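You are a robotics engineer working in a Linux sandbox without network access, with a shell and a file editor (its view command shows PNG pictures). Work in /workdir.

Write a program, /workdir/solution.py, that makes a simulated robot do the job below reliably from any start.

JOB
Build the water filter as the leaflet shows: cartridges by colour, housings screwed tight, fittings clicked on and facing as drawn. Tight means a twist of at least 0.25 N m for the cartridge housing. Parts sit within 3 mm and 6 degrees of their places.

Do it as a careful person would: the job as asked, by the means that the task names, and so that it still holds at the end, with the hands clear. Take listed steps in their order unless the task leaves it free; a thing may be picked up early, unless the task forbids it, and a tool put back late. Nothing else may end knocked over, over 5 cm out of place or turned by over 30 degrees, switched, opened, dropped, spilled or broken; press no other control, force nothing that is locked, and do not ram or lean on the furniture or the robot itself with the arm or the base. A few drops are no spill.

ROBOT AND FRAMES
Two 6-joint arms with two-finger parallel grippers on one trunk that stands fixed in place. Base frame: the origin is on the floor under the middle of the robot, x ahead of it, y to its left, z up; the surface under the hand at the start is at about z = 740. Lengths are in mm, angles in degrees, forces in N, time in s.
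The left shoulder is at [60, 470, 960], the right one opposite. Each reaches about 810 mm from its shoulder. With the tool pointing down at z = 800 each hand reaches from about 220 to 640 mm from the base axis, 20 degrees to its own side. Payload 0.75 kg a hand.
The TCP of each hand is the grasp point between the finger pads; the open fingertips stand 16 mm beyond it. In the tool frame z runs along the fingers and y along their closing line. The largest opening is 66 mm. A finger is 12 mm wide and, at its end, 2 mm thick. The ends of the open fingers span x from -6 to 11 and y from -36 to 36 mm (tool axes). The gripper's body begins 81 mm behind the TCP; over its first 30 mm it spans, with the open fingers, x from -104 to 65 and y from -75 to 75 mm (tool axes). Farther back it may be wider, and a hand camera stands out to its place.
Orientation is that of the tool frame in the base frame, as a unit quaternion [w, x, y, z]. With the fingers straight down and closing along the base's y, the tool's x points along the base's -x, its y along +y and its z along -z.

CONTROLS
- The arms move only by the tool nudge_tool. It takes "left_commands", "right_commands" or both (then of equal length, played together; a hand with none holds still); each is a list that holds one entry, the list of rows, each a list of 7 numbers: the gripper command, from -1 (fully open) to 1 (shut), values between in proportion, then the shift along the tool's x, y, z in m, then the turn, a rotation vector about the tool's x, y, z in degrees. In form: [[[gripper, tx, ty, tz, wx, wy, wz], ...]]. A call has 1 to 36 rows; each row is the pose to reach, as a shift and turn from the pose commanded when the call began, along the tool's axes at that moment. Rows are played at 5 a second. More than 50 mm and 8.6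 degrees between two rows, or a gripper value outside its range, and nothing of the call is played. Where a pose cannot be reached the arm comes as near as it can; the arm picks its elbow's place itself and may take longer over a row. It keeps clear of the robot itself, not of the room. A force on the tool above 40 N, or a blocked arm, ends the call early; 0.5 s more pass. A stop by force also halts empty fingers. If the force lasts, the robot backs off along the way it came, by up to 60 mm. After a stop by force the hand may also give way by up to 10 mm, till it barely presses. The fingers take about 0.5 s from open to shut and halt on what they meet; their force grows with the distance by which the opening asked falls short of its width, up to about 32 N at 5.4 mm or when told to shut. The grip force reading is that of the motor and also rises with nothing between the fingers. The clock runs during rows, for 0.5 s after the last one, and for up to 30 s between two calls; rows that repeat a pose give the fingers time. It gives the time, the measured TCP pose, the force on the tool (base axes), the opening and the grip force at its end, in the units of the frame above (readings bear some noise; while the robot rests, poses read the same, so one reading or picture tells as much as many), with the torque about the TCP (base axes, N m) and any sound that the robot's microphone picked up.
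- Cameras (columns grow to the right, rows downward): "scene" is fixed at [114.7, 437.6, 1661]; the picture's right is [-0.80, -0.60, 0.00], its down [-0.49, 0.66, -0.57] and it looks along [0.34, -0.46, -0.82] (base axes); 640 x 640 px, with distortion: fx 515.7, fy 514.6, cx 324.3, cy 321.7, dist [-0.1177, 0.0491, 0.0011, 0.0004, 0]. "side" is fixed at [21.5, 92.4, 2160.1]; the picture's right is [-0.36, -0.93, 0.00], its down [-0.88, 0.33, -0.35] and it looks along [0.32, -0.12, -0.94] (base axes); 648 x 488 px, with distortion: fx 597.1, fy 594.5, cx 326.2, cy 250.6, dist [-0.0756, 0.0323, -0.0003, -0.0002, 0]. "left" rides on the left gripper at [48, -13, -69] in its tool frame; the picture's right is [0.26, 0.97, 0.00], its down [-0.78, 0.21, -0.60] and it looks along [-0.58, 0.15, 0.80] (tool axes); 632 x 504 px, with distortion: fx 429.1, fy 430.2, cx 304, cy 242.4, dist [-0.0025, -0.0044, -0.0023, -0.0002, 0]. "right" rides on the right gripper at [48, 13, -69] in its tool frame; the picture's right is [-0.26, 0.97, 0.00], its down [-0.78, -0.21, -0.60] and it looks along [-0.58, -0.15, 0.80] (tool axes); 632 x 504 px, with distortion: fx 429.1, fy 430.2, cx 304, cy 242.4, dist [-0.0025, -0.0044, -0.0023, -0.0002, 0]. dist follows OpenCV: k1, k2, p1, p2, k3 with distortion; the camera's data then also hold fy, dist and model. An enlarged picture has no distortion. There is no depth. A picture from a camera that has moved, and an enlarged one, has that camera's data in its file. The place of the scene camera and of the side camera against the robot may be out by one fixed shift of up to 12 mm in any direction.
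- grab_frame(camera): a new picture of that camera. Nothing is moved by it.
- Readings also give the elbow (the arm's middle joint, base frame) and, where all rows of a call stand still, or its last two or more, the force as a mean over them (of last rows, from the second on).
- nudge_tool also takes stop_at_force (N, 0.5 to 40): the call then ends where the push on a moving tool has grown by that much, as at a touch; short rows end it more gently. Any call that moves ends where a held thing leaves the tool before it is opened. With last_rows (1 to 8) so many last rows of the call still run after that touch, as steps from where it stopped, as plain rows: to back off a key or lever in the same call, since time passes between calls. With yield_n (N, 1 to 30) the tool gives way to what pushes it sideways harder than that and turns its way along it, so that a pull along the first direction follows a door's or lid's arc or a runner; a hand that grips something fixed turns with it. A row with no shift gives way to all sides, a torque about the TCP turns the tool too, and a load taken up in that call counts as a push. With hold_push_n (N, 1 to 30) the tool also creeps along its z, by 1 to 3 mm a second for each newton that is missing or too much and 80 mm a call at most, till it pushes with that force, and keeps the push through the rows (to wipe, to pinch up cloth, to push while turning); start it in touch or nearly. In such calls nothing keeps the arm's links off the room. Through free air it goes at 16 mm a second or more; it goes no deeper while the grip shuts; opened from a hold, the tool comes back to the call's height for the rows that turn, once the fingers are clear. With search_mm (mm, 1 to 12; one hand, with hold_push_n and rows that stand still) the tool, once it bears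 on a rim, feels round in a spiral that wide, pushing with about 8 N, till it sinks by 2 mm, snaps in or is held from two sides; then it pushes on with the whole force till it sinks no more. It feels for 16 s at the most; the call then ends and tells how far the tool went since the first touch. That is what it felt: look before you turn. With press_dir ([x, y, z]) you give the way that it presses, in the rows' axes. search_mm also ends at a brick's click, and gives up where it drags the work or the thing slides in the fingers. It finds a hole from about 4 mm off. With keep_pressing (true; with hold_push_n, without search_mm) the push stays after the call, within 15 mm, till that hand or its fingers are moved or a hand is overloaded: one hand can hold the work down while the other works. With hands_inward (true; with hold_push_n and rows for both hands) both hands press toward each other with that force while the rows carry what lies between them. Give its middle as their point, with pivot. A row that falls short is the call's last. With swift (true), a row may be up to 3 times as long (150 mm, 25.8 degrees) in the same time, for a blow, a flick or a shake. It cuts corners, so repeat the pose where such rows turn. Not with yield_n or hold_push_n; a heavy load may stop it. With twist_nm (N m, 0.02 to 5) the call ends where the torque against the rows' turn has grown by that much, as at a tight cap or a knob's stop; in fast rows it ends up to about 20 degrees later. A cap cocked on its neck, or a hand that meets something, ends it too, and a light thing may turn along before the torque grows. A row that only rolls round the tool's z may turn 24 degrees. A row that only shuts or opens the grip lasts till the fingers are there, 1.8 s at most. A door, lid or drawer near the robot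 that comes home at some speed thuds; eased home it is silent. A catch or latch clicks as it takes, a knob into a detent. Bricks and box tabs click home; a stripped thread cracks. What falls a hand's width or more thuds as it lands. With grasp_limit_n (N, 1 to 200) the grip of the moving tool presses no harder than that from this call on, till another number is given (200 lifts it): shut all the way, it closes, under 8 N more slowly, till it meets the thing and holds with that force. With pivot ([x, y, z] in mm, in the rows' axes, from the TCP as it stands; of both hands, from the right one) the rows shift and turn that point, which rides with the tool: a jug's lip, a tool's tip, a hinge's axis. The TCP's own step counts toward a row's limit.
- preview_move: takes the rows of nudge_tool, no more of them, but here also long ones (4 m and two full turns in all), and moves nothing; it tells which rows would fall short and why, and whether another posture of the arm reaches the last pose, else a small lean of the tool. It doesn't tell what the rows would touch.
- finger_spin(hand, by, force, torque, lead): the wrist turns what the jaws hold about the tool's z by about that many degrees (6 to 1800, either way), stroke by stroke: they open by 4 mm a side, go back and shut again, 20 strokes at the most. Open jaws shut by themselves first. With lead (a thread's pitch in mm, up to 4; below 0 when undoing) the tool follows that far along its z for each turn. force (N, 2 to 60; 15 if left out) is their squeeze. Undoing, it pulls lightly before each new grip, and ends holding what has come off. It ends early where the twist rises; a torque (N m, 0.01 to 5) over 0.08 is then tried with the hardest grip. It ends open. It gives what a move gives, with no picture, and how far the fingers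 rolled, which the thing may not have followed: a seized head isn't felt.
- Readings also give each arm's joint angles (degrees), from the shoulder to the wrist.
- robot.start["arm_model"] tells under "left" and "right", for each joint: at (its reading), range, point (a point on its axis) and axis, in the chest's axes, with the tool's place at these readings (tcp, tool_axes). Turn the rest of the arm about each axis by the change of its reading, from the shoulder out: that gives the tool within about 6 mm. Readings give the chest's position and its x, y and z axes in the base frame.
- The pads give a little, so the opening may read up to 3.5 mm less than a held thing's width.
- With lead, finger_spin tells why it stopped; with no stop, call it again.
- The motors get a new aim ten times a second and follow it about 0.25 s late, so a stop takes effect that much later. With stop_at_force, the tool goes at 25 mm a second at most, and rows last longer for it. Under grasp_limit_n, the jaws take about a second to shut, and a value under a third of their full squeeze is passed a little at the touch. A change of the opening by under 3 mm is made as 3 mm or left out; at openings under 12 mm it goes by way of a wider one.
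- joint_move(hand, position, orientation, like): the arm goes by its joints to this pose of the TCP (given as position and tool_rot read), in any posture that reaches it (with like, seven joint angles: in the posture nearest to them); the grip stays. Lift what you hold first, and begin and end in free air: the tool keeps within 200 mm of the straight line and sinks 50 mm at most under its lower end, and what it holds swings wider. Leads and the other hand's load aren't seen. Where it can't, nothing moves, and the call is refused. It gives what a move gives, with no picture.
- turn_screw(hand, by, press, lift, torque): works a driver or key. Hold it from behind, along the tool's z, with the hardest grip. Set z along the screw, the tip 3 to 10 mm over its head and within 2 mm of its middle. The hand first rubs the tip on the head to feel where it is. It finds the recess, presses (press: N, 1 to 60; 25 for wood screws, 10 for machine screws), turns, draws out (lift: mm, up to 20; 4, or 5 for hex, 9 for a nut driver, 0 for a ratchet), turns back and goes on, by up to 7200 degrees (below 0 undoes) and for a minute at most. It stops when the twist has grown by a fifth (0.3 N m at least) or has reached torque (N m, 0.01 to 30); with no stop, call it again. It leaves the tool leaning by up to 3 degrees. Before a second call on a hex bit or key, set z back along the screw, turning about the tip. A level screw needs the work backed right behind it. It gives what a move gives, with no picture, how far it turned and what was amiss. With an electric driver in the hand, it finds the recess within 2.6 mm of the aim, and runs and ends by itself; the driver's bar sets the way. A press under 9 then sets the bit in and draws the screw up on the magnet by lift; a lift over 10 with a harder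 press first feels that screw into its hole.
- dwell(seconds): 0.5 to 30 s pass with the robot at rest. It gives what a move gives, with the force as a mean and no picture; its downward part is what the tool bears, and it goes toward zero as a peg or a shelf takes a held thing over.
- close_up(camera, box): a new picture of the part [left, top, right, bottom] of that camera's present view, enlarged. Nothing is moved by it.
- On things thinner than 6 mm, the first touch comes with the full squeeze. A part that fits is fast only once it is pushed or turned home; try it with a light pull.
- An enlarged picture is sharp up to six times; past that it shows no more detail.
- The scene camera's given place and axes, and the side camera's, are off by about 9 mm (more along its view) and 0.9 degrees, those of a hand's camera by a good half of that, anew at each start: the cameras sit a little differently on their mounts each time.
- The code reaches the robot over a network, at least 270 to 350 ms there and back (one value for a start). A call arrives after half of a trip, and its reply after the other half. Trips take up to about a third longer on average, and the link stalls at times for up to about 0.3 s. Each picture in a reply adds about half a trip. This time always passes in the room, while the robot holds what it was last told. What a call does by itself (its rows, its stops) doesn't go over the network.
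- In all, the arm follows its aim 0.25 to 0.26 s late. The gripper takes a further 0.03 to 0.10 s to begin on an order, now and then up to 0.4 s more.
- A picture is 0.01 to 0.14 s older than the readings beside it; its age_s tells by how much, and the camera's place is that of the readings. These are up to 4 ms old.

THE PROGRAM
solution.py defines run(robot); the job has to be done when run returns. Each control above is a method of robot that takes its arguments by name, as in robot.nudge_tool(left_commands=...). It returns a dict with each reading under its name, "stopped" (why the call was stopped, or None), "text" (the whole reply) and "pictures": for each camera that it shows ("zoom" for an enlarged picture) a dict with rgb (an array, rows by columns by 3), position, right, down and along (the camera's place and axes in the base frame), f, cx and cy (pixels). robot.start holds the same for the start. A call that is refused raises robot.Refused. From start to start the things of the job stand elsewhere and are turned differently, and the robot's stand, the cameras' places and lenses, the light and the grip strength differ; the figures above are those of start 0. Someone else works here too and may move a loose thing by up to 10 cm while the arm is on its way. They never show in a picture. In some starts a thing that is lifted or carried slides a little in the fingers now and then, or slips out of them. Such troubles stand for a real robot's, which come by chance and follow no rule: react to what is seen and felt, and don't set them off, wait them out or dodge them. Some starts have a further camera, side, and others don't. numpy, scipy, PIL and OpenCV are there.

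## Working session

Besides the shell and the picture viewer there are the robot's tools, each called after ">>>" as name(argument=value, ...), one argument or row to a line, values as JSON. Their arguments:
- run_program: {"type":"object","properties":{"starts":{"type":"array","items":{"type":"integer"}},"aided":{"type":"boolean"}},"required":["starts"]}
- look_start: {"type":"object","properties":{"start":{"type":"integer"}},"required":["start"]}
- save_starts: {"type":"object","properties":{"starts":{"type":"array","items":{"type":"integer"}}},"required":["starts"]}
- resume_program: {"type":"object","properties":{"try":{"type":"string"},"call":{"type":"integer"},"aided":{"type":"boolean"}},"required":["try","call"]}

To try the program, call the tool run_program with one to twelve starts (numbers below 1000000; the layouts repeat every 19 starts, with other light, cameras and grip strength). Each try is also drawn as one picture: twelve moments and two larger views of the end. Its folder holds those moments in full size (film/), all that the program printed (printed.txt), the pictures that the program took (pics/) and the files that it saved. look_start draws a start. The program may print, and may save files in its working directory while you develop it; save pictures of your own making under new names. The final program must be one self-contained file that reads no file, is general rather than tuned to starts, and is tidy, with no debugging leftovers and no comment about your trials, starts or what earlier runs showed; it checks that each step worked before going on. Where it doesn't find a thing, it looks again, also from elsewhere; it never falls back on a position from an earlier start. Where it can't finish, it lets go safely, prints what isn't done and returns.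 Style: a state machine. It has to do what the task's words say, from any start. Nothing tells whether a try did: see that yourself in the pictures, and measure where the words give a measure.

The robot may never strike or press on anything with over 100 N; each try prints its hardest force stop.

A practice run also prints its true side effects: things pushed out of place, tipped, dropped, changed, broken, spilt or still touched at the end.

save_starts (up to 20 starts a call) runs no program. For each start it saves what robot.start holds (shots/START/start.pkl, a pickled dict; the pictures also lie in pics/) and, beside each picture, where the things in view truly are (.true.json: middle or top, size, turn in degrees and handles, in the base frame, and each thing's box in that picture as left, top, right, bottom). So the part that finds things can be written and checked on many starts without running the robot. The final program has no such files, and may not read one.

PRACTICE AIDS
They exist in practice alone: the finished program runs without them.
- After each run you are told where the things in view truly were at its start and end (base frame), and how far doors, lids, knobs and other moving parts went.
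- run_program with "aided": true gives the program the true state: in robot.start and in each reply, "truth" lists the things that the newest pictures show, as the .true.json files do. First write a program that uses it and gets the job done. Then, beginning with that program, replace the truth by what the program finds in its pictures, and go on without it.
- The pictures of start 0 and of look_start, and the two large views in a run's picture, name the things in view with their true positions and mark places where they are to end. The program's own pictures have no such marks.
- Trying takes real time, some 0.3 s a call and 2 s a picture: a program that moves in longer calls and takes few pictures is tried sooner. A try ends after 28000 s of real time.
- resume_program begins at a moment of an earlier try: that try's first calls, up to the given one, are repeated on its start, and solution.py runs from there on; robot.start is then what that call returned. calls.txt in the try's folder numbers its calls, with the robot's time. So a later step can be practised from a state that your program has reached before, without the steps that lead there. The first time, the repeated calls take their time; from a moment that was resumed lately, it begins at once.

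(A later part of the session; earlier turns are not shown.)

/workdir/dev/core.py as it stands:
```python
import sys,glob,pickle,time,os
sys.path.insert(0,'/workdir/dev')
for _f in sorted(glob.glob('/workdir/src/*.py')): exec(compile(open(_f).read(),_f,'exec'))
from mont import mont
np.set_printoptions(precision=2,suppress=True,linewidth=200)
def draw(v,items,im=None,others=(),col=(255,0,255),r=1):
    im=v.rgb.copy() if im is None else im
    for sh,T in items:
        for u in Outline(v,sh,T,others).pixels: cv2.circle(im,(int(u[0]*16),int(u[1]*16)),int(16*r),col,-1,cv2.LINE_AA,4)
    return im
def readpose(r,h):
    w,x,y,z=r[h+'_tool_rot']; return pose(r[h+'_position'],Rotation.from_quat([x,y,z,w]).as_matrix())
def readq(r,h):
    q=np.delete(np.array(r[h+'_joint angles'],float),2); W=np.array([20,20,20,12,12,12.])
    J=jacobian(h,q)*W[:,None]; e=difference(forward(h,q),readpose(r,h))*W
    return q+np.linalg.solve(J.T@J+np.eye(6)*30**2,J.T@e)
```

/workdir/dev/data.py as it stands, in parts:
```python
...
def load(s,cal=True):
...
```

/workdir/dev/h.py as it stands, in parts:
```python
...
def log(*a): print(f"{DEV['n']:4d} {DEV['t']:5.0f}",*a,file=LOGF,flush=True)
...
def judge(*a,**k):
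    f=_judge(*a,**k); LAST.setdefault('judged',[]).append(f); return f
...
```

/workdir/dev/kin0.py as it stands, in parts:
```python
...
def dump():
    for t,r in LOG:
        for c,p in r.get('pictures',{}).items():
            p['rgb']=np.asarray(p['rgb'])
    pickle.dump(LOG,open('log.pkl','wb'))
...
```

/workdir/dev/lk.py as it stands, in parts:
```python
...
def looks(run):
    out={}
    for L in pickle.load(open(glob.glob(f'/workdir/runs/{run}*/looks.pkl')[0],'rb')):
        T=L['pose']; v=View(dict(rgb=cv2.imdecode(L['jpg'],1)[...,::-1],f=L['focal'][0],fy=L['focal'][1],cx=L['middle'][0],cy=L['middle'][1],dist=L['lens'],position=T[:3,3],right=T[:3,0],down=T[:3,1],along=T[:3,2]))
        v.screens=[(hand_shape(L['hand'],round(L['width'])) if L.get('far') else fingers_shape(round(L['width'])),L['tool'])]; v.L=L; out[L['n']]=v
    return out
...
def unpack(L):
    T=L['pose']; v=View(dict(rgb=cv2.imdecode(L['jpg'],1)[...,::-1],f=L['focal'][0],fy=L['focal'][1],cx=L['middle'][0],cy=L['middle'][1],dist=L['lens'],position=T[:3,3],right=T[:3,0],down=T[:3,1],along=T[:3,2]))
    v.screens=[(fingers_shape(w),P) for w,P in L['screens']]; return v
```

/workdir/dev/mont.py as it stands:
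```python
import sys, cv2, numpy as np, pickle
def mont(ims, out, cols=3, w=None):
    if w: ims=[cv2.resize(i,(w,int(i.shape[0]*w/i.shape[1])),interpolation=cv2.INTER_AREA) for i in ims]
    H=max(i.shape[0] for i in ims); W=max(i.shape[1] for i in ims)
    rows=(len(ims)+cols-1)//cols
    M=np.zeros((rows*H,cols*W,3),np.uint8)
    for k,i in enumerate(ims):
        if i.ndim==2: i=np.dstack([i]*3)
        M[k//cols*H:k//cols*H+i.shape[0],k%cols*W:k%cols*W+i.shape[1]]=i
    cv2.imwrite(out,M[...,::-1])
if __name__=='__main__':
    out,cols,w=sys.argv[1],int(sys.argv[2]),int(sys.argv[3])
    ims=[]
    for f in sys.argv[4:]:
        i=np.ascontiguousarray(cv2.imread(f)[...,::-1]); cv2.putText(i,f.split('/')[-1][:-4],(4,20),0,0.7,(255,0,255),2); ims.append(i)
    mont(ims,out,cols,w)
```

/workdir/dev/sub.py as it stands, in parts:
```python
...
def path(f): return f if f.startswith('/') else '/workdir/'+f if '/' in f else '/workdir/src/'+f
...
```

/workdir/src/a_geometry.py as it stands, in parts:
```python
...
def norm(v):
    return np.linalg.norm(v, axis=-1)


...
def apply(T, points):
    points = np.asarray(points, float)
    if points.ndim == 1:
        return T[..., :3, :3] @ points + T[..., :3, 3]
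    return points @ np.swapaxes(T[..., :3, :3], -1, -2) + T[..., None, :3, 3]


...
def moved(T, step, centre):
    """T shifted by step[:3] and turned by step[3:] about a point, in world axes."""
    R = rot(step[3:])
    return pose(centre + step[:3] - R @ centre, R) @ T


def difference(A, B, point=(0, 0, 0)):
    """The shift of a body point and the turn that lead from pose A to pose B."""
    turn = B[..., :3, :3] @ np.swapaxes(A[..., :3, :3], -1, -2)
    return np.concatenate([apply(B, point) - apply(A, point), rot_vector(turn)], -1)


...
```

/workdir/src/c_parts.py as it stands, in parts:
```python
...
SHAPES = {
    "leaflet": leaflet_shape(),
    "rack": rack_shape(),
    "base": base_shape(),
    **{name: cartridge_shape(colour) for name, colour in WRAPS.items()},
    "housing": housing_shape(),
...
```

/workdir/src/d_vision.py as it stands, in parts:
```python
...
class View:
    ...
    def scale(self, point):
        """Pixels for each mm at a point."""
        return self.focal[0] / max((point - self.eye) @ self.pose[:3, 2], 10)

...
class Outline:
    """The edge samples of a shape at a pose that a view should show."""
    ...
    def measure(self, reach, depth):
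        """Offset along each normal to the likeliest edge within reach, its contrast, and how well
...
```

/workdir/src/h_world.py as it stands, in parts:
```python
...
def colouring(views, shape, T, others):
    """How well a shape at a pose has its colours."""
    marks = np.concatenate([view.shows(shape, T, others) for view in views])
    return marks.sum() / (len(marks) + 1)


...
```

```bash
cd /workdir/dev; cat > mkobs.py <<'E'
from core import *
# collect the views in which a loose thing is observed before a pick or after a put-down
import re
out=[]
for f in sorted(glob.glob('/workdir/runs/04[2-9]_*/looks.pkl')+glob.glob('/workdir/runs/05*/looks.pkl')):
    d=os.path.dirname(f); Ls={L['n']:L for L in pickle.load(open(f,'rb'))}
    for line in open(d+'/log.txt'):
        m=re.match(r'\s*(\d+)\s+\d+\s+observe (\w+) q([\d.]+)',line)
        if m and int(m[1]) in Ls:
            L=Ls[int(m[1])]; k=m[2]; c=[P for kk,P in L['things'] if kk==k and P is not None]
            if not c: continue
            P=min(c,key=lambda P:norm(apply(P,SHAPES[k].centre)-apply(L['tool'],Z*55)))
            out.append(dict(L,run=d[-11:],kind=k,P=P,q=float(m[3])))
pickle.dump(out,open('obs.pkl','wb')); print(len(out))
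E
python3 mkobs.py; cat > t18.py <<'E'
from lk import *
from types import SimpleNamespace as NS
def view(L):
    L=dict(L,screens=[(round(L['width']),L['tool'])]); return unpack(L)
def oth(L): return [(SHAPES[k],P) for k,P in L['things'] if P is not None and P is not L['P']]
O=pickle.load(open('/workdir/dev/obs.pkl','rb'))
def agree_img(v,sh,T,others,z=1.5):
    o=Outline(v,sh,T,others); sc=v.scale(apply(T,sh.centre)); off,con,col=o.measure(5,int(2.5+.6*sc))
    im=cv2.resize(v.rgb,None,fx=z,fy=z,interpolation=cv2.INTER_CUBIC)
    for u,a,b,c in zip(o.pixels,off,con,col):
        cv2.circle(im,(int((u[0]+.5)*z*16-8),int((u[1]+.5)*z*16-8)),26,(255,0,0) if b<=6 else (255,0,255) if abs(a)>1.2*max(1,.3*sc) else (0,255,0) if c>.5 else (255,255,0),-1,cv2.LINE_AA,4)
    return im
if __name__=='__main__':
    ims=[]
    for L in O:
        if L['kind']=='housing' and abs(L['P'][2,2])<.5:
            v=view(L); f=judge([v],'housing',L['P'],oth(L),8,range(-12,13,4)); sh=SHAPES['housing']
            c=apply(f.pose,sh.centre); g=judge([v],'housing',moved(f.pose,np.r_[0,0,0,0,0,180.],c),oth(L),8,range(-12,13,4))
            print(L['run'],L['n'],f'q{f.quality:.2f} s{f.seen:.2f} c{colouring([v],sh,f.pose,oth(L)):.2f} flip q{g.quality:.2f} c{colouring([v],sh,g.pose,oth(L)):.2f}',difference(L['P'],f.pose,sh.centre).round(1))
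            if f.quality<.6: ims.append(agree_img(v,sh,f.pose,oth(L))[:500,200:700])
    ims=(ims+[ims[0]*0]*6)[:6]
    cv2.imwrite('../v/a.jpg',np.vstack([np.hstack(ims[:3]),np.hstack(ims[3:6])])[...,::-1])
E
python3 t18.py
```

```text
324
042_start33 404 q0.63 s1.00 c0.94 flip q0.44 c0.93 [ 0.  -0.3  0.4 -0.   0.2 -0. ]
042_start33 522 q0.60 s0.73 c0.93 flip q0.59 c0.92 [-1.1  0.6 -1.7  0.5  1.   0.5]
042_start33 540 q0.70 s0.72 c0.93 flip q0.58 c0.91 [ 1.8 -0.3 -1.1 -2.3 -0.   0.7]
042_start33 544 q0.63 s1.00 c0.86 flip q0.39 c0.82 [4.1 1.7 3.4 1.3 0.  1.1]
042_start33 547 q0.68 s1.00 c0.87 flip q0.37 c0.83 [-0.1 -0.4  0.1 -0.   0.  -0.1]
042_start34 595 q0.59 s0.76 c0.94 flip q0.51 c0.94 [-0.3 -3.  -3.9 -1.   0.6 -0.6]
043_start24 682 q0.52 s1.00 c0.89 flip q0.35 c0.86 [ 0.5 -0.2 -1.1 -0.9  1.6 -0.7]
043_start34 602 q0.61 s0.77 c0.93 flip q0.54 c0.94 [-1.  -3.5 -2.6 -1.4  0.9 -0.7]
043_start37 435 q0.64 s1.00 c0.89 flip q0.36 c0.87 [-0.2  0.9 -1.6 -0.7  1.7  0.8]
043_start37 539 q0.64 s0.74 c0.91 flip q0.55 c0.92 [ 0.   0.   0.1  0.1  0.  -0. ]
043_start46 488 q0.64 s1.00 c0.86 flip q0.45 c0.89 [ 0.6  0.2 -0.3 -0.5 -0.1 -0.3]
043_start46 597 q0.59 s0.82 c0.89 flip q0.50 c0.91 [-2.   0.8 -0.5  0.2  0.4  0.3]
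044_start19 436 q0.29 s0.79 c0.71 flip q0.40 c0.77 [-2.6 -2.7 -0.2 -0.2 -0.3  1. ]
044_start19 454 q0.47 s0.79 c0.76 flip q0.35 c0.74 [-0.9  1.  -0.4  0.1  0.2  0.3]
044_start19 563 q0.46 s0.79 c0.85 flip q0.42 c0.83 [-1.5  2.9  0.3  0.4  0.2  0.4]
044_start21 285 q0.65 s0.80 c0.89 flip q0.53 c0.89 [-0.5 -0.   0.1  0.  -0.   0.1]
044_start21 416 q0.49 s0.78 c0.76 flip q0.44 c0.79 [-2.6  0.6 -2.2  0.3  1.4  0.1]
044_start21 525 q0.48 s0.48 c0.93 flip q0.44 c0.94 [ 0.4  3.2 -3.4  1.8 -0.4  0.3]
044_start21 538 q0.50 s0.48 c0.92 flip q0.41 c0.92 [ 6.6  1.2 -3.5  1.8 -1.   0.5]
044_start21 542 q0.63 s0.86 c0.90 flip q0.51 c0.80 [-2.  -3.9  1.6 -0.5  0.3  0.2]
044_start22 280 q0.56 s0.80 c0.83 flip q0.49 c0.73 [-0.3 -0.3 -0.3  0.8  1.9 -0. ]
044_start22 391 q0.37 s0.80 c0.72 flip q0.35 c0.72 [-3.   1.5  0.5  0.3  0.4  0.6]
044_start22 511 q0.57 s0.51 c0.94 flip q0.55 c0.94 [ 0.5  8.  -0.3  1.3  0.4  0.6]
044_start22 527 q0.53 s0.46 c0.91 flip q0.61 c0.91 [-5.3  4.1 -3.9  1.7  0.   0.7]
044_start22 531 q0.59 s0.88 c0.82 flip q0.60 c0.81 [ 1.5 -9.4  1.3 -0.3 -0.   0.4]
044_start39 478 q0.62 s0.77 c0.93 flip q0.53 c0.93 [ 0.8 -0.8 -0.5  0.  -0.1 -0.1]
044_start39 591 q0.61 s0.80 c0.94 flip q0.46 c0.82 [ 1.3  7.  -3.   1.7 -0.1  0.4]
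044_start39 594 q0.61 s0.78 c0.93 flip q0.39 c0.81 [-0.  -1.1  0.3 -0.2  0.   0. ]
```

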